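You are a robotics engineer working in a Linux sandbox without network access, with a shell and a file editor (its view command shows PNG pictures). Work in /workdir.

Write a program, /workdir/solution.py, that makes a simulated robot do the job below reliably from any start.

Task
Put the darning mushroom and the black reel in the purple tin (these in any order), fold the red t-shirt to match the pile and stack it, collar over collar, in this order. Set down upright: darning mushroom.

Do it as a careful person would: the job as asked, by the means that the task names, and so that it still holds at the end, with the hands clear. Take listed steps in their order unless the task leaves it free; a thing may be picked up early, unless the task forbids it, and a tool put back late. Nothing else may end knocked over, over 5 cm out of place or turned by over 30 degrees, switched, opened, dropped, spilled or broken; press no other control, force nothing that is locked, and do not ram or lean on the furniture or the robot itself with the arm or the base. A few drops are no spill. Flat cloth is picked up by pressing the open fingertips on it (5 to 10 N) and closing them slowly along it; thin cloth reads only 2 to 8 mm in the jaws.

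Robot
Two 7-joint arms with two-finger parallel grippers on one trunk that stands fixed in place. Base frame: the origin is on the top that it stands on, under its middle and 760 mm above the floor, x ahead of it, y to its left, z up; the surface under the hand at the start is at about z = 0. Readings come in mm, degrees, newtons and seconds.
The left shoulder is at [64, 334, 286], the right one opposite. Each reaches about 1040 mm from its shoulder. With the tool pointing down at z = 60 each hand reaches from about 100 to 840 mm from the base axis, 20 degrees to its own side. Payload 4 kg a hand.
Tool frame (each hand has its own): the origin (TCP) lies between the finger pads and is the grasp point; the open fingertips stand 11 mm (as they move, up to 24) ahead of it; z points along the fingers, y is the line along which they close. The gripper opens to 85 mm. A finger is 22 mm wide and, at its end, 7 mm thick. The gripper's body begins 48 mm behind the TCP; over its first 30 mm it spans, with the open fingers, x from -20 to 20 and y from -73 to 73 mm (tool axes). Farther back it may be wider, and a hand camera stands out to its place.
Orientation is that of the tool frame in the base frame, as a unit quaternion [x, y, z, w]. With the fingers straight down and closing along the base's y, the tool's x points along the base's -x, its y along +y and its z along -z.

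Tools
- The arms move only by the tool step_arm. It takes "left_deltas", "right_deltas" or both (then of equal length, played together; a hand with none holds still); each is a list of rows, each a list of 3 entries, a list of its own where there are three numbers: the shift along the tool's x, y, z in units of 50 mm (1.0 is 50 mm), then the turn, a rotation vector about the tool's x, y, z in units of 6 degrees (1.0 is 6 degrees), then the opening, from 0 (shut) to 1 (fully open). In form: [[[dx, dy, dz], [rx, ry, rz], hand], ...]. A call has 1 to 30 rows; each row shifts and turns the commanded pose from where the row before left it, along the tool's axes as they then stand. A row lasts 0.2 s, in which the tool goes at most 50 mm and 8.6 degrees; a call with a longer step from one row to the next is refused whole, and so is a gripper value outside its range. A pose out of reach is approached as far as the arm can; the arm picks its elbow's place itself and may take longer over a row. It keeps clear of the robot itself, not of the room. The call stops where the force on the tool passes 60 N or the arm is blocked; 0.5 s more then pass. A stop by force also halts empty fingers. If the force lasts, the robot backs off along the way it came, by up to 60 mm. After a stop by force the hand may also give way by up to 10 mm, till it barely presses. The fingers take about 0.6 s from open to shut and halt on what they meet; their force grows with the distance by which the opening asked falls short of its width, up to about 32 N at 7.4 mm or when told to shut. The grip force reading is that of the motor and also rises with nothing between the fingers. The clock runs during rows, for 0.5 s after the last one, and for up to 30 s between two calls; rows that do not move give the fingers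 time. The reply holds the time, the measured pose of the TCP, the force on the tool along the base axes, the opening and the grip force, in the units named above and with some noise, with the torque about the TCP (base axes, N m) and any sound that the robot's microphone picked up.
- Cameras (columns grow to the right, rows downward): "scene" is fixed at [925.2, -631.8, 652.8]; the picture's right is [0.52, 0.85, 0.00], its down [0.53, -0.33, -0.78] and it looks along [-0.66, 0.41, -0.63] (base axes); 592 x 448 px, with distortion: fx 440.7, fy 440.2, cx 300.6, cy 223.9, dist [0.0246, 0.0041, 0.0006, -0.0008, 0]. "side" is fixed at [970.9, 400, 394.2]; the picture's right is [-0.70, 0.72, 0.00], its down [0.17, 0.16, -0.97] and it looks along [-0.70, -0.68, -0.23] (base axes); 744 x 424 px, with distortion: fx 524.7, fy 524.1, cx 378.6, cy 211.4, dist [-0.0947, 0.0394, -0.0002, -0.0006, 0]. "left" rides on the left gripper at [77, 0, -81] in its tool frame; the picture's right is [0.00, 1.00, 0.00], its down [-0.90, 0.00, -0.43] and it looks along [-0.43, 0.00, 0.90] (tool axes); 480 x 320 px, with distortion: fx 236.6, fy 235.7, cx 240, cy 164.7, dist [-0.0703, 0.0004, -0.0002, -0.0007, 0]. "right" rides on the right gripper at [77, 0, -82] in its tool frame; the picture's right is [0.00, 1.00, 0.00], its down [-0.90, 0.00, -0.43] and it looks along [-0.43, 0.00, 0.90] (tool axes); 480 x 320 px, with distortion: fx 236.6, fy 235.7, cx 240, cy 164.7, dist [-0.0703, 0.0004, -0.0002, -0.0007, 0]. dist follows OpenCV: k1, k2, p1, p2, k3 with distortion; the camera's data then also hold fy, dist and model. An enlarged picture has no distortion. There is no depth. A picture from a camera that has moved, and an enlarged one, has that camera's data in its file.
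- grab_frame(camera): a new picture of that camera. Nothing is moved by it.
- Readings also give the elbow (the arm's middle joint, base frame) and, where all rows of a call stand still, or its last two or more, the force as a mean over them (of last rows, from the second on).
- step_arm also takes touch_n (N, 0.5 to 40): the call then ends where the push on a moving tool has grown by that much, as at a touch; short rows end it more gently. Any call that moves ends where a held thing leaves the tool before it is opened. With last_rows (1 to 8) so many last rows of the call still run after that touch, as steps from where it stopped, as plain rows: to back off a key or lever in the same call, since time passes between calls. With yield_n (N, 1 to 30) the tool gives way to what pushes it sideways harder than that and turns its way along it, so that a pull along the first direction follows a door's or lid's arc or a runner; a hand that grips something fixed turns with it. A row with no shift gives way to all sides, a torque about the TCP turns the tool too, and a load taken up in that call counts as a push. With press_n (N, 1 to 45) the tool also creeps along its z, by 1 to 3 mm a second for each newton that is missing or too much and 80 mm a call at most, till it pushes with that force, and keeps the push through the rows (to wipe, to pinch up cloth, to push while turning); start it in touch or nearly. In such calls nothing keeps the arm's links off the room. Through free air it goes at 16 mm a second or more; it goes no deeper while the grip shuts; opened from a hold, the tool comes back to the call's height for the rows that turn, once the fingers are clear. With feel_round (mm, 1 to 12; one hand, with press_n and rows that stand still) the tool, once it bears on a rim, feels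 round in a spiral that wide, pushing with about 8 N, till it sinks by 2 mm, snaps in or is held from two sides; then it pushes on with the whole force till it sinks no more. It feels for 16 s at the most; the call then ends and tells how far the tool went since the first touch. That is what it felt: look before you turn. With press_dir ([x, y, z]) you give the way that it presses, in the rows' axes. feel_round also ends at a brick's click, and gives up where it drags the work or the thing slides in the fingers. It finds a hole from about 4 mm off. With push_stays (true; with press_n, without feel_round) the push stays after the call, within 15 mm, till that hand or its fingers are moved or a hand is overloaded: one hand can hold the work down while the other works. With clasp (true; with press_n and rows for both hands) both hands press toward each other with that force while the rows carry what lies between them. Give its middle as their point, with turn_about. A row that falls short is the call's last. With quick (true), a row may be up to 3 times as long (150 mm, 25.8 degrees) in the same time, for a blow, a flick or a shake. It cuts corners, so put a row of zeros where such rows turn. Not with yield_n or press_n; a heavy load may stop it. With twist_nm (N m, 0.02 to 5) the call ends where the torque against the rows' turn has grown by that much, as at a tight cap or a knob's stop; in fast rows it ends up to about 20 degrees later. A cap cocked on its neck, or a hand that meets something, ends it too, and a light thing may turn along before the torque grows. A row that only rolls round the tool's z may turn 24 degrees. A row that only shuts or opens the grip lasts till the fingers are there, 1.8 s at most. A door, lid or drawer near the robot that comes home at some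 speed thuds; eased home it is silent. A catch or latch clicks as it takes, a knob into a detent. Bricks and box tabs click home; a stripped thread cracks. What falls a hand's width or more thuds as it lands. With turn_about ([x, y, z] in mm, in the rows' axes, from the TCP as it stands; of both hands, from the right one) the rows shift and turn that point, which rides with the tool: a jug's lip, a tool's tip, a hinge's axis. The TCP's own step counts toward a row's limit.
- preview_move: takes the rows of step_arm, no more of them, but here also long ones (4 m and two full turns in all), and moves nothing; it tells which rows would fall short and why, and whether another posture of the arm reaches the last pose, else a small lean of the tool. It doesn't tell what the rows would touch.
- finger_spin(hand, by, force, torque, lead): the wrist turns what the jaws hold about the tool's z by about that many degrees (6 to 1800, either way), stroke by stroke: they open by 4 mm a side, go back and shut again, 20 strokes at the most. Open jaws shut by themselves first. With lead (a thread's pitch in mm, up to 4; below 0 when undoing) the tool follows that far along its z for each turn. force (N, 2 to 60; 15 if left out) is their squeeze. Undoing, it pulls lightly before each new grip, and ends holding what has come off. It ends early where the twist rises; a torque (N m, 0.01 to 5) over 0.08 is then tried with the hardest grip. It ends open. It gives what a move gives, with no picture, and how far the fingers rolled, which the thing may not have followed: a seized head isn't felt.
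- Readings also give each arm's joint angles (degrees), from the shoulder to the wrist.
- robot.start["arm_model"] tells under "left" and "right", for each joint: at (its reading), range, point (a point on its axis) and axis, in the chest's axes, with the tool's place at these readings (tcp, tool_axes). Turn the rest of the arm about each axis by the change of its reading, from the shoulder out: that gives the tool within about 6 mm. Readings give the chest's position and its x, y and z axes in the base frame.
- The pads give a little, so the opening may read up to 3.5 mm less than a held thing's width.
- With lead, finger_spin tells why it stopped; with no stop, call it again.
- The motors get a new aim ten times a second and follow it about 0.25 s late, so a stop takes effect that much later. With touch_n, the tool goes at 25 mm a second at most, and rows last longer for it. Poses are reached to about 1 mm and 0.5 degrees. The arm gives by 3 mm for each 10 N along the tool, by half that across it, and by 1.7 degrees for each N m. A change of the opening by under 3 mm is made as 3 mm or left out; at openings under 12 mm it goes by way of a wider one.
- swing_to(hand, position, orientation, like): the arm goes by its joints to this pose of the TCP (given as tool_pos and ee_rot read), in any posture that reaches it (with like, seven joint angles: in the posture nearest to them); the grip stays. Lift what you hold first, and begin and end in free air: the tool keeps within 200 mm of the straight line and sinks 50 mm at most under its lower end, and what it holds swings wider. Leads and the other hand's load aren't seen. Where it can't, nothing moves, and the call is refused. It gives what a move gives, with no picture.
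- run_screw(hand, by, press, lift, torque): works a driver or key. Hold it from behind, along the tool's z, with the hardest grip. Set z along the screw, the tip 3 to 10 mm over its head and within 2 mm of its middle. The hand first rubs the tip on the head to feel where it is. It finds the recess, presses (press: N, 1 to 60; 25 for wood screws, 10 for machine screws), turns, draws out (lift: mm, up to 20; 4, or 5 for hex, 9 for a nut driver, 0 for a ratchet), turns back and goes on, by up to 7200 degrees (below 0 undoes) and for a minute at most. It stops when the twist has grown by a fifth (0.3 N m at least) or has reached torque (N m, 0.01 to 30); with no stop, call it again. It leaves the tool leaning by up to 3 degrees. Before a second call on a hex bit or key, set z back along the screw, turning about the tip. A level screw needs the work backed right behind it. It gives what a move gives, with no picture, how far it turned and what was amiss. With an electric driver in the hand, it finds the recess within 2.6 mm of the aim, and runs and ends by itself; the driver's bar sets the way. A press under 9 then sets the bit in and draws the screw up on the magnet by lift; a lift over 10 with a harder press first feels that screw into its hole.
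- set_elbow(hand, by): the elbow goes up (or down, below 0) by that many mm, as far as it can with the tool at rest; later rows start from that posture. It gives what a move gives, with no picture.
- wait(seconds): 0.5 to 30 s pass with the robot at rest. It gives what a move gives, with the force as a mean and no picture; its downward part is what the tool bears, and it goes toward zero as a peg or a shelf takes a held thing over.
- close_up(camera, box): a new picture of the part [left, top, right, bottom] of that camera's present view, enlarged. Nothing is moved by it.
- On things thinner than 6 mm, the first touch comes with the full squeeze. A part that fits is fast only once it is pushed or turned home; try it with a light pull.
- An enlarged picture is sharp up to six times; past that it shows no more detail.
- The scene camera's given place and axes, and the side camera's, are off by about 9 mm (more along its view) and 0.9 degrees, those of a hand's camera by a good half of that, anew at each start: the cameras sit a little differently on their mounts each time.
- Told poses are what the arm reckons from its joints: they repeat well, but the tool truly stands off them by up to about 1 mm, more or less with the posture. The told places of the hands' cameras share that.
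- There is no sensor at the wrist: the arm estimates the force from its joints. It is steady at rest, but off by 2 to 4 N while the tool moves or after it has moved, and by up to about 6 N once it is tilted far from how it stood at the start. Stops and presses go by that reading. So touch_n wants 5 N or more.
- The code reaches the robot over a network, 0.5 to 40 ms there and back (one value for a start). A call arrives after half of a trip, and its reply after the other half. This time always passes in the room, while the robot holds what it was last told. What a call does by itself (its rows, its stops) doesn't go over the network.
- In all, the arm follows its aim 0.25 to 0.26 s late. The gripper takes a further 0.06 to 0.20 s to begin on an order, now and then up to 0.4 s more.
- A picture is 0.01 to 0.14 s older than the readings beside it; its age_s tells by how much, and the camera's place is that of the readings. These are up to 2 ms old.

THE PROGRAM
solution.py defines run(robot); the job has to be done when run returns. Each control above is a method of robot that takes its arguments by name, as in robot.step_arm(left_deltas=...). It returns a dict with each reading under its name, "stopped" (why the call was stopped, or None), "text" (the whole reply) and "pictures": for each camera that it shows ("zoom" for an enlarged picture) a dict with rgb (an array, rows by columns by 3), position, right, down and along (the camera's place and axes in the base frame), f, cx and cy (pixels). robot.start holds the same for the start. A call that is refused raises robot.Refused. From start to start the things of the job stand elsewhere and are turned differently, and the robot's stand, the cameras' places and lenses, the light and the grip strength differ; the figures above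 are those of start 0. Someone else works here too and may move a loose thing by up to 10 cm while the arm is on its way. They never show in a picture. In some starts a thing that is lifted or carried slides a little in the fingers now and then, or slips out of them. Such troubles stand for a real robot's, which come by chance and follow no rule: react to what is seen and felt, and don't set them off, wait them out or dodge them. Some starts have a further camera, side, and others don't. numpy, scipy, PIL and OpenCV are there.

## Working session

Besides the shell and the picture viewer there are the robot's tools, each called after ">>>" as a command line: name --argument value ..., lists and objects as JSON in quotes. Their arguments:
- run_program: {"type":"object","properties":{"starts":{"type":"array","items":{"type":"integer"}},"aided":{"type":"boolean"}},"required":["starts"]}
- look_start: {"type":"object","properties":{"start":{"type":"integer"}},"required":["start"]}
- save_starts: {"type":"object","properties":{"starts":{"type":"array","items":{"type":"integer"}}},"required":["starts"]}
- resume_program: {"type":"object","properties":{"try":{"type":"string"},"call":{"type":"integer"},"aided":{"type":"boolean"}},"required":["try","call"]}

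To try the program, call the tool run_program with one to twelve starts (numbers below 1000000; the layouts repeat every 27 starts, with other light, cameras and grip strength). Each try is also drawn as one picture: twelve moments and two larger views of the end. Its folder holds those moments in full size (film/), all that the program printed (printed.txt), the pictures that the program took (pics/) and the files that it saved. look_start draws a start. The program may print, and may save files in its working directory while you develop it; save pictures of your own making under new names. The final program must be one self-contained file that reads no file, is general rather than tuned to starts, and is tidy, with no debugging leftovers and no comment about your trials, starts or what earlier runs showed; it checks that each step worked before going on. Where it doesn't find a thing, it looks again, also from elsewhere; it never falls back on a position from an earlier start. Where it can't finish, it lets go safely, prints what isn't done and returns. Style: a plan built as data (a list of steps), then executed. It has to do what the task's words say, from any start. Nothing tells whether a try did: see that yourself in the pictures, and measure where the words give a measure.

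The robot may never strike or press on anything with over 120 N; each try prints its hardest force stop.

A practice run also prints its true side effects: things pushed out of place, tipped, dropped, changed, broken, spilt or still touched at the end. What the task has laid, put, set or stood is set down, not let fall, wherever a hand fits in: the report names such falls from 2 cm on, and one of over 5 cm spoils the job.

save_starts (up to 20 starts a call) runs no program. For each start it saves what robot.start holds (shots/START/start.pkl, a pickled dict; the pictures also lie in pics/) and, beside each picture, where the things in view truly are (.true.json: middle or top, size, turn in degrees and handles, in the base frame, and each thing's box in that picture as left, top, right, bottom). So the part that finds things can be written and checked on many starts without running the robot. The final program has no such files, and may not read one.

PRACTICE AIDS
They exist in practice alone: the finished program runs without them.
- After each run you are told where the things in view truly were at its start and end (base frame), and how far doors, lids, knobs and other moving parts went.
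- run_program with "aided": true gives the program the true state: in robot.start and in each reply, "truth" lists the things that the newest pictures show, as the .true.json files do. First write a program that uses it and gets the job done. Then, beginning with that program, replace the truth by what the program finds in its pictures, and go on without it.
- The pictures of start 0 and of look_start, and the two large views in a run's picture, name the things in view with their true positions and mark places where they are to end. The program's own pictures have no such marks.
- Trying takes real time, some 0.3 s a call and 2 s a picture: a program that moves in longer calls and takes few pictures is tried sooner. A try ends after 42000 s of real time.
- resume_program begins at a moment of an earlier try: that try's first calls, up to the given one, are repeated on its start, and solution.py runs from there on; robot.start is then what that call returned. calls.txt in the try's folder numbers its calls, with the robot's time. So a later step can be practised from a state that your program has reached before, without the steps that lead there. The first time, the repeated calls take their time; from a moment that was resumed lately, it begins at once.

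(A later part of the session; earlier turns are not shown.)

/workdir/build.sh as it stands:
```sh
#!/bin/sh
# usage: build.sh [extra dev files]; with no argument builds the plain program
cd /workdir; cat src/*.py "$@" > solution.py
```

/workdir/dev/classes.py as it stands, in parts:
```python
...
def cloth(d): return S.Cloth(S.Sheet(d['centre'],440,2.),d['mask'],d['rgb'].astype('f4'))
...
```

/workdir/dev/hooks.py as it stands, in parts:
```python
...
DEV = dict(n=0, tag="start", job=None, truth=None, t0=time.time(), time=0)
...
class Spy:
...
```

```bash
cd /workdir && (timeout 560 python3 dev/mock.py 2 > /tmp/m2.txt 2>&1 &) ; sleep 5; cat > dev/e7.py <<'E'

_step = Spy.step_arm
def _slip(s, **kw):
    r = _step(s, **kw); m = s.r
    if len(m.cloth.pins) == 2 and r["left_tool_pos"][2] > 250 and not DEV.get("slipped"):
        DEV["slipped"] = 1; m.cloth.pins.pop("left"); m.st["left_finger_gap"] = r["left_finger_gap"] = 0.0; r["stopped"] = "the held thing left the tool"; DEV["job"].arms.reply = r
    return r
Spy.step_arm = _slip
TIME_ALLOWED, MOVE_TIME = 540, 12
E
./build.sh dev/hooks.py dev/e7.py; timeout 570 python3 dev/mock.py 0 > /tmp/m0.txt 2>&1; cat /tmp/m2.txt /tmp/m0.txt; grep -E "^(LOOK|LIE|CHOSE|VERDICT|TRY|STEP|##|NOT|Trace|  File|[A-Z][a-z]+Error)" mock/m_start2/log.txt | cut -c1-170; echo; grep -E "^(LOOK|LIE|CHOSE|VERDICT|TRY|STEP|##|NOT|Trace|  File|[A-Z][a-z]+Error)" mock/m_start0/log.txt | cut -c1-170
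```

```text
the folded shirt is not of the pile's size
sim 126 calls 65 wall 224 {'short': 0, 'near': np.float64(151.46694761905238)}
spread the shirt face down: the held thing left the tool
spread the shirt face down: a hand did not reach its pose
spread the shirt face down: the shirt does not come to lie flat
spread the shirt face down: the shirt does not come to lie flat
spread the shirt face down: the shirt does not come to lie flat
spread the shirt face down: the shirt does not come to lie flat
spread the shirt face down: the shirt does not come to lie flat
spread the shirt face down: the shirt does not come to lie flat
not done: spread the shirt face down; fold in the shirt's left side; fold in the shirt's right side; fold the shirt's upper half down; stack the shirt on the pile; see that the darning mushroom still stands in the tin; see that the black reel still stands in the tin
sim 2559 calls 1269 wall 507 {'short': np.float64(38.33500162863176), 'near': np.float64(76.98317755948895)}
LOOK p013_look_right.pkl t=16.4 wall=201 spread 0.99 truth [[166, 139, 0], [58, -158, 0], [342, -357, 0], [512, 109, 0], [510, -154, 0]] 0 0
LIE (0, [112, -10], -20, 0.1, [('hem', 1), ('hem', -1), ('cuff', 1), ('cuff', -1)])
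VERDICT True doubts 0 rough 0.09 (mean 0.1 p96 1 ridges 0.00) side 0.9 end 12.7 least 7.8
STEP fold_side 1
LOOK p016_look_right.pkl t=20.8 wall=209 spread 1.00 truth [[166, 139, 0], [58, -158, 0], [342, -357, 0], [512, 109, 0], [510, -154, 0]] 0 0
CHOSE cost 4.7 span 0 left [174, 113] in -145 -> [136, 31, 19] right [501, 87] in -145 -> [414, -139, 24] stroke -110 cpu 0.3
LOOK p020_look_right.pkl t=46.7 wall=212 spread 0.76 truth [[129, 39, 0], [58, -158, 0], [342, -357, 0], [432, -128, 0], [510, -154, 0]] 0 0
STEP fold_side -1
LOOK p021_look_right.pkl t=48.9 wall=212 spread 0.51 truth [[122, 19, 0], [102, -38, 0], [447, -68, 0], [406, -180, 0], [510, -154, 0]] 0 0
STEP halve
LOOK p022_look_right.pkl t=51.1 wall=213 spread 0.50 truth [[122, 19, 0], [102, -38, 0], [447, -68, 0], [406, -180, 0], [510, -154, 0]] 0 0
CHOSE cost 4.7 span 0 left [494, -77] in 160 -> [288, -11, 31] right [450, -202] in 160 -> [243, -132, 25] stroke 160 cpu 0.5
LOOK p027_look_right.pkl t=80.9 wall=219 spread 0.24 truth [[218, -16, 0], [197, -72, 0], [354, -150, 0], [387, -41, 0], [269, -69, 0]] 0 0
STEP stack
LOOK p030_look_right.pkl t=86.0 wall=220 spread 0.24 truth [[218, -16, 0], [197, -72, 0], [354, -150, 0], [387, -41, 0], [269, -69, 0]] 0 0
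CHOSE cost 12.3 span 0 left [283, 0] in -21 -> [348, 331, 76] right [238, -125] in -21 -> [353, 182, 74] stroke -179 cpu 1.0
LOOK p033_look_right.pkl t=125.4 wall=224 spread 0.18 truth [[426, 325, 51], [438, 176, 51], [488, 171, 51], [484, 330, 51], [379, 256, 51]] 0 0
## the folded shirt is not of the pile's size

LOOK p024_look_right.pkl t=52.6 wall=203 spread 0.17 truth [[672, -436, 0], [589, -508, 0], [626, -464, 0], [612, -396, 0], [701, -317, 0]] 0 0
LIE None
CHOSE None cpu 0.0
TRY drags
CHOSE cost 1.7 span 0 right [590, -465] in 80 -> [612, -88, 10] stroke 80 cpu 0.0
LOOK p026_look_right.pkl t=83.0 wall=206 spread 0.13 truth [[566, -399, 0], [616, -121, 0], [595, -420, 0], [569, -496, 0], [584, -502, 0]] 0 0
LIE None
CHOSE cost 7.0 span 470 left [606, -108] in -66 -> [327, -340, 15] right [570, -537] in 105 -> [562, -747, 16] stroke -150 cpu 1.2
## spread the shirt face down: the held thing left the tool
LOOK p029_look_right.pkl t=117.9 wall=210 spread 0.15 truth [[531, -421, 0], [631, -292, 0], [625, -474, 0], [597, -123, 0], [599, -276, 0]] 0 0
LIE None
CHOSE None cpu 0.0
TRY drags
CHOSE cost 0.4 span 0 right [609, -110] in -89 -> [612, -88, 11] stroke 80 cpu 0.1
LOOK p031_look_right.pkl t=144.3 wall=212 spread 0.15 truth [[505, -417, 0], [563, -477, 0], [530, -509, 0], [613, -113, 0], [568, -290, 0]] 0 0
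LIE None
CHOSE cost 3.5 span 470 left [611, -109] in -59 -> [365, -340, 15] right [532, -512] in 29 -> [667, -700, 11] stroke -140 cpu 0.9
LOOK p035_look_right.pkl t=179.7 wall=216 spread 0.39 truth [[736, -414, 0], [689, -636, 0], [650, -676, 0], [385, -364, 0], [552, -446, 0]] 0 0
LIE None
CHOSE cost 8.5 span 470 left [391, -363] in -119 -> [365, -340, 12] right [714, -427] in -150 -> [667, -700, 13] stroke -140 cpu 1.4
LOOK p039_look_right.pkl t=219.4 wall=221 spread 0.60 truth [[640, -628, 0], [846, -434, 0], [613, -373, 0], [464, -358, 0], [591, -257, 0]] 0 0
LIE (1, [764, -309], -140, 3.4, [('hem', 1), ('hem', -1), ('cuff', -1)])
TRY relayings
CHOSE cost 25.2 span 292 left [645, -237] in -140 -> [323, -321, 15] right [820, -436] in -140 -> [469, -574, 12] stroke -150 cpu 0.2
LOOK p043_look_left.pkl t=254.7 wall=225 spread 0.57 truth [[752, -438, 0], [485, -566, 0], [467, -238, 0], [595, -127, 0], [394, -296, 0]] 0 0
LIE (2, [635, -523], 127, 9.3, [('hem', 1), ('hem', -1), ('cuff', -1)])
TRY relayings
CHOSE cost 36.9 span 339 left [586, -153] in -72 -> [314, -459, 21] right [721, -436] in -143 -> [574, -677, 13] stroke -130 cpu 0.6
LOOK p047_look_left.pkl t=291.4 wall=229 spread 0.82 truth [[585, -654, 0], [763, -431, 0], [687, -184, 0], [315, -442, 0], [449, -242, 0]] 0 0
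LIE (3, [691, -560], 127, 5.5, [('hem', 1), ('hem', -1), ('cuff', 1), ('cuff', -1)])
TRY relayings
CHOSE cost 41.2 span 460 left [684, -200] in -154 -> [317, -381, 15] right [333, -448] in -13 -> [716, -611, 12] stroke -120 cpu 1.4
## spread the shirt face down: a hand did not reach its pose
LOOK p052_look_right.pkl t=319.0 wall=234 spread 0.81 truth [[585, -654, 0], [763, -431, 0], [687, -184, 0], [316, -440, 0], [449, -242, 0]] 0 0
LIE (3, [689, -562], 126, 5.3, [('hem', 1), ('hem', -1), ('cuff', 1), ('cuff', -1)])
TRY relayings
CHOSE cost 28.5 span 460 left [683, -199] in -156 -> [317, -381, 15] right [340, -449] in 73 -> [716, -611, 12] stroke -120 cpu 0.5
LOOK p056_look_right.pkl t=352.4 wall=238 spread 0.70 truth [[807, -280, 0], [523, -134, 0], [358, -344, 0], [720, -604, 0], [580, -399, 0]] 0 0
LIE (1, [674, -200], -119, 2.0, [('hem', 1), ('hem', -1), ('cuff', 1), ('cuff', -1)])
TRY relayings
CHOSE cost 22.7 span 292 left [777, -293] in -119 -> [299, -369, 13] right [528, -165] in -119 -> [445, -622, 20] stroke -150 cpu 1.6
LOOK p060_look_left.pkl t=400.0 wall=244 spread 0.71 truth [[320, -354, 0], [467, -596, 0], [710, -394, 0], [618, -217, 0], [733, -288, 0]] 0 0
LIE (9, [369, -489], 28, 5.5, [('hem', 1), ('hem', -1)])
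TRY relayings
CHOSE cost 22.1 span 292 left [332, -355] in 28 -> [351, -408, 15] right [461, -588] in -7 -> [538, -631, 10] stroke -140 cpu 0.4
LOOK p065_look_left.pkl t=435.2 wall=248 spread 0.73 truth [[395, -398, 0], [533, -618, 0], [799, -366, 0], [623, -213, 0], [697, -230, 0]] 0 0
LIE (8, [436, -520], 48, 6.2, [('hem', 1), ('hem', -1), ('cuff', -1)])
TRY relayings
CHOSE cost 30.8 span 292 left [390, -416] in 48 -> [351, -408, 16] right [533, -590] in 48 -> [538, -631, 12] stroke -140 cpu 0.6
LOOK p069_look_right.pkl t=467.6 wall=252 spread 0.68 truth [[437, -396, 0], [536, -597, 0], [813, -376, 0], [666, -205, 0], [726, -235, 0]] 0 0
LIE (8, [420, -497], 40, 8.0, [('hem', -1)])
TRY relayings
CHOSE None cpu 0.0
CHOSE cost 4.9 span 470 left [658, -175] in -92 -> [365, -340, 15] right [401, -433] in 9 -> [667, -700, 12] stroke -140 cpu 1.1
LOOK p074_look_right.pkl t=501.8 wall=257 spread 0.68 truth [[675, -638, 0], [824, -478, 0], [730, -233, 0], [506, -365, 0], [481, -326, 0]] 0 0
LIE (8, [746, -647], 130, 9.2, [('hem', -1), ('cuff', -1)])
TRY relayings
CHOSE cost 23.6 span 339 left [712, -253] in -90 -> [314, -459, 20] right [786, -522] in -140 -> [574, -677, 12] stroke -130 cpu 0.6
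LOOK p079_look_right.pkl t=539.6 wall=262 spread 0.75 truth [[715, -458, 0], [585, -614, 0], [332, -450, 0], [725, -205, 0], [476, -236, 0]] 0 0
LIE (7, [725, -596], 122, 7.1, [('hem', 1), ('cuff', 1), ('cuff', -1)])
TRY relayings
CHOSE cost 11.4 span 460 left [715, -233] in -156 -> [364, -444, 21] right [342, -445] in 71 -> [717, -740, 16] stroke -130 cpu 0.7
LOOK p085_look_right.pkl t=577.8 wall=267 spread 0.63 truth [[581, -203, 0], [840, -390, 0], [697, -726, 0], [392, -410, 0], [619, -458, 0]] 0 0
LIE None
CHOSE None cpu 0.0
TRY drags
CHOSE cost 0.5 span 0 right [701, -701] in 80 -> [603, -86, 10] stroke 80 cpu 0.1
LOOK p087_look_right.pkl t=608.2 wall=269 spread 0.15 truth [[573, -583, 0], [542, -392, 0], [605, -107, 0], [536, -572, 0], [555, -349, 0]] 0 0
LIE None
CHOSE cost 6.8 span 470 left [598, -108] in -97 -> [788, -192, 20] right [572, -552] in 91 -> [869, -655, 20] stroke 10 cpu 1.3
LOOK p091_look_right.pkl t=641.0 wall=274 spread 0.59 truth [[872, -666, 0], [598, -489, 0], [792, -203, 0], [518, -581, 0], [567, -322, 0]] 0 0
LIE (5, [925, -550], 150, 8.7, [('hem', 1), ('cuff', 1), ('cuff', -1)])
TRY relayings
CHOSE cost 13.7 span 460 left [774, -212] in -110 -> [317, -381, 14] right [539, -566] in 28 -> [716, -611, 12] stroke -120 cpu 0.6
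LOOK p096_look_right.pkl t=675.8 wall=278 spread 0.71 truth [[769, -294, 0], [529, -114, 0], [336, -374, 0], [706, -578, 0], [561, -389, 0]] 0 0
LIE (1, [669, -189], -118, 2.9, [('hem', 1), ('hem', -1), ('cuff', 1), ('cuff', -1)])
TRY relayings
CHOSE cost 25.8 span 292 left [533, -145] in -118 -> [323, -321, 13] right [764, -304] in -118 -> [469, -574, 11] stroke -150 cpu 2.9
LOOK p100_look_right.pkl t=711.8 wall=285 spread 0.80 truth [[509, -559, 0], [348, -296, 0], [642, -154, 0], [754, -413, 0], [726, -271, 0]] 0 0
LIE (3, [406, -432], 26, 4.9, [('hem', 1), ('hem', -1), ('cuff', 1)])
TRY relayings
CHOSE None cpu 0.1
CHOSE cost 13.6 span 470 left [753, -314] in -118 -> [327, -340, 12] right [485, -546] in 58 -> [562, -747, 16] stroke -150 cpu 1.7
LOOK p103_look_right.pkl t=743.6 wall=290 spread 0.56 truth [[561, -690, 0], [760, -536, 0], [641, -212, 0], [571, -349, 0], [417, -362, 0]] 0 0
LIE None
CHOSE cost 3.5 span 290 left [632, -237] in -111 -> [324, -394, 15] right [378, -380] in 25 -> [469, -645, 15] stroke -150 cpu 0.5
LOOK p106_look_right.pkl t=776.3 wall=293 spread 0.68 truth [[738, -437, 0], [613, -204, 0], [336, -374, 0], [626, -521, 0], [495, -593, 0]] 0 0
LIE (1, [489, -283], -54, 6.9, [('hem', 1), ('hem', -1), ('cuff', -1)])
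TRY relayings
CHOSE cost 9.7 span 292 left [612, -235] in -89 -> [299, -369, 14] right [350, -388] in 3 -> [445, -622, 19] stroke -150 cpu 0.3
LOOK p110_look_right.pkl t=811.4 wall=298 spread 0.80 truth [[552, -205, 0], [321, -341, 0], [444, -627, 0], [746, -300, 0], [695, -511, 0]] 0 0
LIE (2, [427, -256], -51, 5.5, [('hem', 1), ('hem', -1), ('cuff', 1), ('cuff', -1)])
TRY relayings
CHOSE cost 23.9 span 292 left [543, -221] in -51 -> [351, -408, 16] right [326, -354] in -16 -> [538, -631, 10] stroke -140 cpu 1.1
LOOK p114_look_right.pkl t=850.2 wall=303 spread 0.64 truth [[362, -412, 0], [550, -619, 0], [772, -378, 0], [590, -259, 0], [668, -213, 0]] 0 0
LIE (8, [429, -561], 56, 8.1, [('hem', 1), ('hem', -1), ('cuff', -1)])
TRY relayings
CHOSE None cpu 0.0
CHOSE None cpu 0.0
TRY drags
CHOSE cost 3.4 span 0 right [716, -430] in 98 -> [603, -86, 10] stroke 80 cpu 0.1
LOOK p117_look_right.pkl t=877.8 wall=305 spread 0.18 truth [[546, -553, 0], [611, -383, 0], [569, -146, 0], [586, -505, 0], [589, -357, 0]] 0 0
LIE None
CHOSE cost 4.7 span 470 left [604, -114] in -91 -> [653, -52, 16] right [532, -514] in 58 -> [955, -412, 17] stroke 40 cpu 1.2
LOOK p120_look_right.pkl t=908.8 wall=309 spread 0.40 truth [[919, -414, 0], [600, -368, 0], [632, -93, 0], [869, -439, 0], [607, -320, 0]] 0 0
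LIE None
CHOSE cost 6.2 span 290 left [661, -92] in -122 -> [711, -121, 17] right [622, -356] in 22 -> [898, -343, 16] stroke 40 cpu 0.8
LOOK p123_look_right.pkl t=941.2 wall=312 spread 0.67 truth [[545, -476, 0], [467, -285, 0], [652, -159, 0], [697, -488, 0], [863, -314, 0]] 0 0
LIE (7, [540, -99], -70, 7.5, [('cuff', 1), ('cuff', -1)])
TRY relayings
CHOSE None cpu 0.0
CHOSE cost 5.6 span 470 left [706, -149] in -112 -> [653, -52, 15] right [503, -447] in 36 -> [955, -412, 17] stroke 40 cpu 1.1
LOOK p128_look_right.pkl t=974.4 wall=317 spread 0.67 truth [[866, -424, 0], [668, -370, 0], [619, -139, 0], [609, -506, 0], [528, -267, 0]] 0 0
LIE (5, [951, -280], 178, 4.5, [('hem', 1), ('cuff', 1)])
TRY relayings
CHOSE None cpu 0.0
CHOSE None cpu 0.0
TRY drags
CHOSE cost 4.3 span 0 right [605, -480] in 93 -> [603, -86, 10] stroke 80 cpu 0.1
LOOK p132_look_right.pkl t=1007.0 wall=320 spread 0.18 truth [[524, -425, 0], [605, -495, 0], [556, -494, 0], [588, -111, 0], [519, -331, 0]] 0 0
LIE None
CHOSE cost 5.9 span 470 left [597, -114] in -60 -> [327, -340, 15] right [569, -528] in 100 -> [562, -747, 18] stroke -150 cpu 1.2
LOOK p135_look_right.pkl t=1040.0 wall=323 spread 0.32 truth [[695, -446, 0], [587, -706, 0], [660, -642, 0], [336, -361, 0], [580, -376, 0]] 0 0
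LIE None
CHOSE cost 8.0 span 470 left [361, -357] in 18 -> [327, -340, 15] right [673, -460] in -150 -> [562, -747, 19] stroke -150 cpu 2.2
LOOK p138_look_right.pkl t=1077.9 wall=328 spread 0.36 truth [[533, -649, 0], [666, -504, 0], [674, -580, 0], [407, -409, 0], [544, -569, 0]] 0 0
LIE None
CHOSE cost 7.4 span 470 left [392, -408] in 11 -> [663, -100, 15] right [709, -444] in -83 -> [898, -507, 19] stroke 30 cpu 2.6
LOOK p141_look_right.pkl t=1109.1 wall=333 spread 0.48 truth [[577, -482, 0], [777, -489, 0], [617, -569, 0], [676, -153, 0], [547, -345, 0]] 0 0
LIE None
CHOSE None cpu 0.0
TRY drags
CHOSE cost 4.4 span 0 right [680, -173] in -149 -> [612, -88, 11] stroke 80 cpu 0.2
LOOK p143_look_right.pkl t=1135.5 wall=335 spread 0.19 truth [[526, -437, 0], [614, -532, 0], [545, -536, 0], [601, -109, 0], [546, -296, 0]] 0 0
LIE None
CHOSE cost 6.6 span 470 left [611, -110] in -59 -> [365, -340, 15] right [592, -518] in 149 -> [667, -700, 12] stroke -140 cpu 1.2
LOOK p146_look_right.pkl t=1166.5 wall=339 spread 0.54 truth [[678, -394, 0], [668, -656, 0], [769, -423, 0], [379, -362, 0], [606, -246, 0]] 0 0
LIE None
CHOSE cost 7.5 span 470 left [399, -355] in 14 -> [653, -52, 14] right [793, -413] in 110 -> [955, -412, 17] stroke 40 cpu 0.6
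LOOK p149_look_right.pkl t=1197.3 wall=342 spread 0.60 truth [[478, -268, 0], [670, -533, 0], [916, -398, 0], [651, -83, 0], [691, -313, 0]] 0 0
LIE (1, [553, -414], 35, 9.5, [('hem', 1), ('hem', -1), ('cuff', 1), ('cuff', -1)])
TRY relayings
CHOSE cost 5.2 span 292 left [508, -270] in 35 -> [351, -408, 16] right [679, -503] in 35 -> [538, -631, 12] stroke -140 cpu 0.6
LOOK p152_look_right.pkl t=1229.3 wall=346 spread 0.81 truth [[378, -399, 0], [556, -603, 0], [802, -400, 0], [619, -182, 0], [732, -273, 0]] 0 0
LIE (3, [747, -245], -136, 4.4, [('hem', 1), ('hem', -1), ('cuff', -1)])
TRY relayings
CHOSE cost 33.0 span 292 left [617, -173] in -136 -> [323, -321, 15] right [803, -365] in -136 -> [469, -574, 12] stroke -150 cpu 0.2
LOOK p155_look_right.pkl t=1261.3 wall=349 spread 0.72 truth [[649, -157, 0], [826, -396, 0], [561, -547, 0], [321, -323, 0], [505, -421, 0]] 0 0
LIE (1, [696, -490], 119, 5.2, [('hem', 1), ('hem', -1), ('cuff', 1)])
TRY relayings
CHOSE cost 38.4 span 339 left [344, -315] in 20 -> [314, -459, 19] right [563, -523] in 29 -> [574, -677, 13] stroke -130 cpu 0.4
LOOK p158_look_right.pkl t=1294.7 wall=353 spread 0.61 truth [[606, -244, 0], [740, -423, 0], [573, -653, 0], [335, -453, 0], [506, -470, 0]] 0 0
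LIE (1, [682, -571], 133, 4.2, [('hem', 1), ('hem', -1), ('cuff', 1)])
TRY relayings
CHOSE None cpu 0.0
CHOSE cost 5.6 span 470 left [603, -268] in -96 -> [653, -52, 14] right [565, -644] in 68 -> [955, -412, 20] stroke 40 cpu 1.3
LOOK p161_look_right.pkl t=1324.7 wall=357 spread 0.50 truth [[665, -110, 0], [609, -389, 0], [931, -381, 0], [525, -407, 0], [782, -508, 0]] 0 0
LIE None
CHOSE None cpu 0.0
TRY drags
CHOSE cost 1.9 span 0 right [664, -110] in -121 -> [612, -88, 11] stroke 80 cpu 0.1
LOOK p163_look_right.pkl t=1354.3 wall=359 spread 0.19 truth [[612, -89, 0], [547, -411, 0], [615, -473, 0], [567, -451, 0], [597, -532, 0]] 0 0
LIE None
CHOSE cost 8.7 span 470 left [606, -111] in -71 -> [327, -340, 16] right [590, -526] in 123 -> [562, -747, 16] stroke -150 cpu 1.4
LOOK p166_look_right.pkl t=1385.7 wall=363 spread 0.45 truth [[379, -380, 0], [643, -483, 0], [655, -696, 0], [702, -430, 0], [564, -749, 0]] 0 0
LIE None
CHOSE cost 10.0 span 470 left [372, -389] in -102 -> [365, -340, 14] right [683, -447] in -143 -> [667, -700, 12] stroke -140 cpu 2.7
LOOK p170_look_right.pkl t=1425.6 wall=368 spread 0.56 truth [[416, -397, 0], [630, -209, 0], [639, -473, 0], [637, -621, 0], [813, -468, 0]] 0 0
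LIE (6, [448, -247], -27, 8.9, [('hem', -1), ('cuff', -1)])
TRY relayings
CHOSE cost 32.2 span 339 left [443, -389] in 28 -> [338, -483, 21] right [630, -612] in 60 -> [598, -701, 12] stroke -130 cpu 0.5
LOOK p175_look_right.pkl t=1461.2 wall=372 spread 0.73 truth [[353, -487, 0], [553, -228, 0], [808, -290, 0], [581, -686, 0], [740, -506, 0]] 0 0
LIE (1, [460, -334], -34, 6.8, [('hem', 1), ('hem', -1), ('cuff', 1), ('cuff', -1)])
TRY relayings
CHOSE cost 31.7 span 292 left [566, -257] in -34 -> [323, -321, 16] right [375, -485] in 71 -> [469, -574, 12] stroke -150 cpu 0.3
LOOK p179_look_left.pkl t=1495.9 wall=377 spread 0.77 truth [[492, -578, 0], [347, -302, 0], [590, -155, 0], [767, -402, 0], [679, -215, 0]] 0 0
LIE (3, [386, -431], 32, 5.3, [('hem', 1), ('hem', -1), ('cuff', -1)])
TRY relayings
CHOSE cost 41.2 span 292 left [349, -319] in -3 -> [323, -321, 13] right [480, -549] in 32 -> [469, -574, 12] stroke -150 cpu 0.2
LOOK p182_look_right.pkl t=1528.5 wall=380 spread 0.75 truth [[481, -570, 0], [349, -325, 0], [603, -212, 0], [753, -418, 0], [728, -262, 0]] 0 0
LIE (2, [420, -453], 32, 6.0, [('hem', 1), ('hem', -1), ('cuff', -1)])
TRY relayings
CHOSE None cpu 0.0
CHOSE cost 8.1 span 470 left [694, -218] in -151 -> [788, -192, 17] right [476, -551] in 79 -> [869, -655, 22] stroke 10 cpu 2.6
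LOOK p186_look_right.pkl t=1562.1 wall=386 spread 0.59 truth [[831, -671, 0], [545, -629, 0], [574, -270, 0], [608, -525, 0], [745, -288, 0]] 0 0
LIE None
CHOSE None cpu 0.0
TRY drags
CHOSE cost 4.8 span 0 right [568, -617] in 22 -> [607, -87, 11] stroke 80 cpu 0.2
LOOK p188_look_right.pkl t=1589.5 wall=388 spread 0.19 truth [[554, -383, 0], [613, -121, 0], [545, -435, 0], [589, -567, 0], [606, -525, 0]] 0 0
LIE None
CHOSE cost 9.2 span 470 left [605, -113] in -75 -> [327, -340, 12] right [576, -557] in 117 -> [562, -747, 16] stroke -150 cpu 1.3
LOOK p191_look_right.pkl t=1620.9 wall=392 spread 0.38 truth [[657, -333, 0], [344, -336, 0], [669, -329, 0], [586, -715, 0], [633, -623, 0]] 0 0
LIE None
CHOSE cost 4.7 span 290 left [655, -351] in -123 -> [324, -394, 13] right [347, -333] in 17 -> [469, -645, 15] stroke -150 cpu 1.0
LOOK p194_look_left.pkl t=1655.2 wall=395 spread 0.47 truth [[328, -373, 0], [477, -662, 0], [347, -383, 0], [621, -229, 0], [614, -256, 0]] 0 0
LIE None
CHOSE cost 6.6 span 470 left [336, -383] in -10 -> [663, -100, 14] right [687, -247] in -171 -> [898, -507, 18] stroke 30 cpu 3.6
LOOK p198_look_right.pkl t=1696.5 wall=402 spread 0.46 truth [[675, -172, 0], [415, -300, 0], [670, -160, 0], [783, -527, 0], [759, -389, 0]] 0 0
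LIE None
CHOSE None cpu 0.0
TRY drags
CHOSE cost 2.4 span 0 right [678, -167] in -117 -> [612, -88, 11] stroke 80 cpu 0.1
LOOK p200_look_right.pkl t=1722.9 wall=404 spread 0.12 truth [[610, -92, 0], [582, -390, 0], [607, -85, 0], [548, -541, 0], [541, -329, 0]] 0 0
LIE None
CHOSE cost 8.0 span 470 left [602, -107] in -107 -> [788, -192, 20] right [543, -514] in 95 -> [869, -655, 21] stroke 10 cpu 1.3
LOOK p203_look_right.pkl t=1753.9 wall=408 spread 0.41 truth [[799, -271, 0], [509, -296, 0], [785, -215, 0], [860, -633, 0], [661, -450, 0]] 0 0
LIE None
CHOSE cost 5.9 span 290 left [783, -232] in -125 -> [375, -385, 15] right [532, -307] in -29 -> [562, -607, 10] stroke -140 cpu 1.4
LOOK p207_look_right.pkl t=1789.1 wall=412 spread 0.43 truth [[409, -376, 0], [591, -595, 0], [380, -379, 0], [773, -172, 0], [539, -226, 0]] 0 0
LIE None
CHOSE cost 5.6 span 470 left [749, -180] in -162 -> [663, -100, 13] right [568, -591] in 167 -> [898, -507, 19] stroke 30 cpu 1.8
LOOK p211_look_right.pkl t=1822.9 wall=417 spread 0.66 truth [[614, -427, 0], [881, -498, 0], [522, -575, 0], [660, -96, 0], [477, -309, 0]] 0 0
LIE (5, [891, -396], 171, 5.0, [('hem', 1), ('cuff', 1), ('cuff', -1)])
TRY relayings
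CHOSE cost 10.4 span 460 left [654, -120] in -71 -> [344, -343, 15] right [532, -551] in 67 -> [640, -696, 10] stroke -140 cpu 0.6
LOOK p215_look_right.pkl t=1854.0 wall=420 spread 0.75 truth [[668, -177, 0], [862, -425, 0], [662, -663, 0], [358, -332, 0], [562, -452, 0]] 0 0
LIE (2, [772, -291], -140, 1.8, [('hem', 1), ('hem', -1), ('cuff', 1), ('cuff', -1)])
TRY relayings
CHOSE cost 5.4 span 292 left [661, -207] in -140 -> [351, -408, 16] right [830, -428] in -140 -> [538, -631, 12] stroke -140 cpu 0.6
LOOK p219_look_right.pkl t=1889.0 wall=424 spread 0.85 truth [[376, -399, 0], [559, -625, 0], [803, -417, 0], [623, -181, 0], [729, -269, 0]] 0 0
LIE (3, [450, -501], 38, 3.6, [('hem', 1), ('hem', -1), ('cuff', 1), ('cuff', -1)])
TRY relayings
CHOSE cost 8.3 span 292 left [381, -404] in 38 -> [351, -408, 15] right [551, -604] in 38 -> [538, -631, 14] stroke -140 cpu 0.5
LOOK p222_look_right.pkl t=1922.2 wall=428 spread 0.73 truth [[398, -394, 0], [533, -600, 0], [777, -404, 0], [635, -199, 0], [715, -274, 0]] 0 0
LIE (8, [747, -241], -130, 6.0, [('hem', 1), ('hem', -1), ('cuff', -1)])
TRY relayings
CHOSE cost 25.6 span 339 left [654, -188] in -75 -> [338, -483, 20] right [397, -396] in -60 -> [598, -701, 11] stroke -130 cpu 0.6
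LOOK p227_look_right.pkl t=1958.3 wall=432 spread 0.71 truth [[606, -701, 0], [772, -468, 0], [627, -229, 0], [474, -403, 0], [394, -368, 0]] 0 0
LIE (8, [745, -609], 145, 8.7, [('hem', 1), ('hem', -1), ('cuff', -1)])
TRY relayings
CHOSE cost 35.2 span 339 left [615, -252] in -154 -> [314, -459, 19] right [764, -502] in -125 -> [574, -677, 12] stroke -130 cpu 1.0
LOOK p231_look_right.pkl t=1991.3 wall=437 spread 0.78 truth [[761, -443, 0], [575, -635, 0], [347, -451, 0], [678, -209, 0], [455, -256, 0]] 0 0
LIE (3, [690, -567], 126, 7.3, [('hem', 1), ('hem', -1), ('cuff', 1), ('cuff', -1)])
TRY relayings
CHOSE cost 24.7 span 460 left [682, -218] in -109 -> [344, -343, 15] right [351, -460] in 65 -> [640, -696, 10] stroke -140 cpu 0.7
LOOK p234_look_right.pkl t=2024.5 wall=440 spread 0.68 truth [[619, -163, 0], [850, -390, 0], [630, -677, 0], [397, -330, 0], [604, -444, 0]] 0 0
LIE (1, [751, -268], -137, 6.4, [('hem', 1), ('hem', -1), ('cuff', 1), ('cuff', -1)])
TRY relayings
CHOSE cost 5.2 span 292 left [617, -195] in -137 -> [351, -408, 15] right [816, -389] in -137 -> [538, -631, 13] stroke -140 cpu 0.5
LOOK p238_look_right.pkl t=2060.3 wall=444 spread 0.85 truth [[372, -391, 0], [559, -601, 0], [811, -408, 0], [608, -163, 0], [762, -249, 0]] 0 0
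LIE (0, [445, -517], 40, 3.7, [('hem', 1), ('hem', -1), ('cuff', 1), ('cuff', -1)])
VERDICT False doubts 1 rough 1.90 (mean 3.9 p96 18 ridges 0.01) side 0.2 end 8.4 least 4.9
TRY relayings
CHOSE cost 20.2 span 292 left [384, -406] in 40 -> [351, -408, 16] right [539, -591] in 40 -> [538, -631, 12] stroke -140 cpu 1.4
LOOK p242_look_right.pkl t=2092.9 wall=454 spread 0.71 truth [[398, -401, 0], [537, -575, 0], [762, -372, 0], [644, -171, 0], [786, -298, 0]] 0 0
LIE (8, [773, -252], -135, 7.2, [('hem', 1), ('hem', -1), ('cuff', -1)])
TRY relayings
CHOSE cost 37.0 span 339 left [656, -193] in -80 -> [338, -483, 20] right [428, -390] in -46 -> [598, -701, 14] stroke -130 cpu 0.8
LOOK p247_look_right.pkl t=2128.7 wall=458 spread 0.83 truth [[635, -623, 0], [802, -444, 0], [696, -207, 0], [364, -493, 0], [456, -318, 0]] 0 0
LIE (3, [714, -606], 130, 4.4, [('hem', 1), ('hem', -1), ('cuff', 1), ('cuff', -1)])
TRY relayings
CHOSE cost 29.0 span 460 left [682, -227] in -122 -> [317, -381, 15] right [368, -476] in -27 -> [716, -611, 11] stroke -120 cpu 0.6
LOOK p250_look_right.pkl t=2162.3 wall=462 spread 0.67 truth [[791, -271, 0], [527, -105, 0], [351, -378, 0], [701, -606, 0], [613, -380, 0]] 0 0
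LIE None
CHOSE None cpu 0.0
TRY drags
CHOSE cost 1.8 span 0 right [360, -376] in 33 -> [615, -78, 10] stroke 80 cpu 0.0
LOOK p252_look_right.pkl t=2191.5 wall=465 spread 0.15 truth [[515, -503, 0], [529, -381, 0], [614, -82, 0], [524, -557, 0], [525, -332, 0]] 0 0
LIE None
CHOSE cost 6.7 span 470 left [607, -101] in -70 -> [327, -340, 15] right [520, -530] in 96 -> [562, -747, 16] stroke -150 cpu 1.1
LOOK p255_look_right.pkl t=2222.3 wall=468 spread 0.30 truth [[566, -706, 0], [675, -443, 0], [346, -335, 0], [566, -726, 0], [554, -408, 0]] 0 0
LIE None
CHOSE cost 10.1 span 470 left [346, -339] in -6 -> [663, -100, 16] right [651, -456] in -116 -> [898, -507, 21] stroke 30 cpu 1.4
LOOK p259_look_right.pkl t=2254.9 wall=472 spread 0.67 truth [[572, -555, 0], [796, -415, 0], [631, -115, 0], [463, -505, 0], [467, -235, 0]] 0 0
LIE (2, [685, -501], 128, 9.4, [('hem', 1), ('hem', -1), ('cuff', -1)])
TRY relayings
CHOSE cost 28.0 span 339 left [650, -118] in -81 -> [314, -459, 20] right [795, -395] in -142 -> [574, -677, 13] stroke -130 cpu 0.7
LOOK p263_look_left.pkl t=2290.4 wall=476 spread 0.80 truth [[733, -435, 0], [573, -654, 0], [336, -428, 0], [665, -160, 0], [432, -268, 0]] 0 0
LIE (3, [684, -558], 130, 6.0, [('hem', 1), ('hem', -1), ('cuff', 1), ('cuff', -1)])
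TRY relayings
CHOSE cost 18.5 span 460 left [647, -179] in -93 -> [344, -343, 14] right [332, -449] in 69 -> [640, -696, 11] stroke -140 cpu 0.4
LOOK p266_look_right.pkl t=2324.0 wall=480 spread 0.75 truth [[655, -195, 0], [862, -410, 0], [650, -665, 0], [367, -340, 0], [571, -499, 0]] 0 0
LIE (2, [763, -308], -138, 1.7, [('hem', 1), ('hem', -1), ('cuff', 1), ('cuff', -1)])
TRY relayings
CHOSE cost 5.4 span 292 left [648, -225] in -138 -> [351, -408, 15] right [830, -413] in -138 -> [538, -631, 14] stroke -140 cpu 0.4
LOOK p269_look_right.pkl t=2355.8 wall=483 spread 0.82 truth [[385, -408, 0], [556, -599, 0], [810, -402, 0], [636, -196, 0], [764, -251, 0]] 0 0
LIE (8, [453, -524], 48, 4.8, [('hem', 1), ('hem', -1), ('cuff', -1)])
TRY relayings
CHOSE cost 20.9 span 292 left [389, -407] in 48 -> [351, -408, 16] right [578, -583] in 48 -> [538, -631, 12] stroke -140 cpu 0.6
LOOK p273_look_right.pkl t=2388.8 wall=486 spread 0.74 truth [[357, -416, 0], [597, -568, 0], [749, -416, 0], [649, -180, 0], [801, -332, 0]] 0 0
LIE (9, [421, -515], 26, 5.9, [('hem', 1), ('hem', -1), ('cuff', 1)])
TRY relayings
CHOSE cost 26.1 span 339 left [644, -187] in -84 -> [314, -459, 18] right [381, -413] in 9 -> [574, -677, 12] stroke -130 cpu 0.2
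LOOK p277_look_right.pkl t=2423.1 wall=489 spread 0.85 truth [[592, -676, 0], [768, -430, 0], [767, -221, 0], [308, -453, 0], [520, -279, 0]] 0 0
LIE (7, [721, -645], 121, 7.9, [('hem', 1), ('cuff', 1), ('cuff', -1)])
TRY relayings
CHOSE cost 20.0 span 460 left [747, -239] in -141 -> [317, -381, 15] right [331, -459] in -45 -> [716, -611, 11] stroke -120 cpu 0.9
LOOK p282_look_right.pkl t=2457.6 wall=494 spread 0.67 truth [[805, -288, 0], [554, -149, 0], [339, -374, 0], [734, -604, 0], [540, -472, 0]] 0 0
LIE (1, [681, -221], -120, 4.3, [('hem', 1), ('hem', -1), ('cuff', 1), ('cuff', -1)])
TRY relayings
CHOSE cost 24.6 span 292 left [559, -181] in -120 -> [323, -321, 15] right [775, -299] in -120 -> [469, -574, 12] stroke -150 cpu 2.0
LOOK p286_look_left.pkl t=2493.3 wall=500 spread 0.82 truth [[490, -567, 0], [351, -301, 0], [627, -135, 0], [781, -423, 0], [719, -246, 0]] 0 0
LIE (3, [404, -431], 30, 4.1, [('hem', 1), ('hem', -1), ('cuff', -1)])
TRY relayings
CHOSE cost 41.4 span 292 left [354, -323] in -5 -> [323, -321, 13] right [486, -546] in 30 -> [469, -574, 12] stroke -150 cpu 0.2
LOOK p290_look_left.pkl t=2528.8 wall=503 spread 0.83 truth [[486, -558, 0], [370, -316, 0], [634, -110, 0], [796, -390, 0], [764, -218, 0]] 0 0
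LIE (9, [399, -425], 22, 4.0, [('hem', 1), ('hem', -1), ('cuff', 1)])
TRY relayings
CHOSE cost 26.1 span 339 left [643, -126] in -91 -> [314, -459, 17] right [355, -329] in 12 -> [574, -677, 12] stroke -130 cpu 0.2
## spread the shirt face down: the shirt does not come to lie flat
## spread the shirt face down: the shirt does not come to lie flat
## spread the shirt face down: the shirt does not come to lie flat
## spread the shirt face down: the shirt does not come to lie flat
## spread the shirt face down: the shirt does not come to lie flat
## spread the shirt face down: the shirt does not come to lie flat
## not done: spread the shirt face down; fold in the shirt's left side; fold in the shirt's right side; fold the shirt's upper half down; stack the shirt on the pile; see
```

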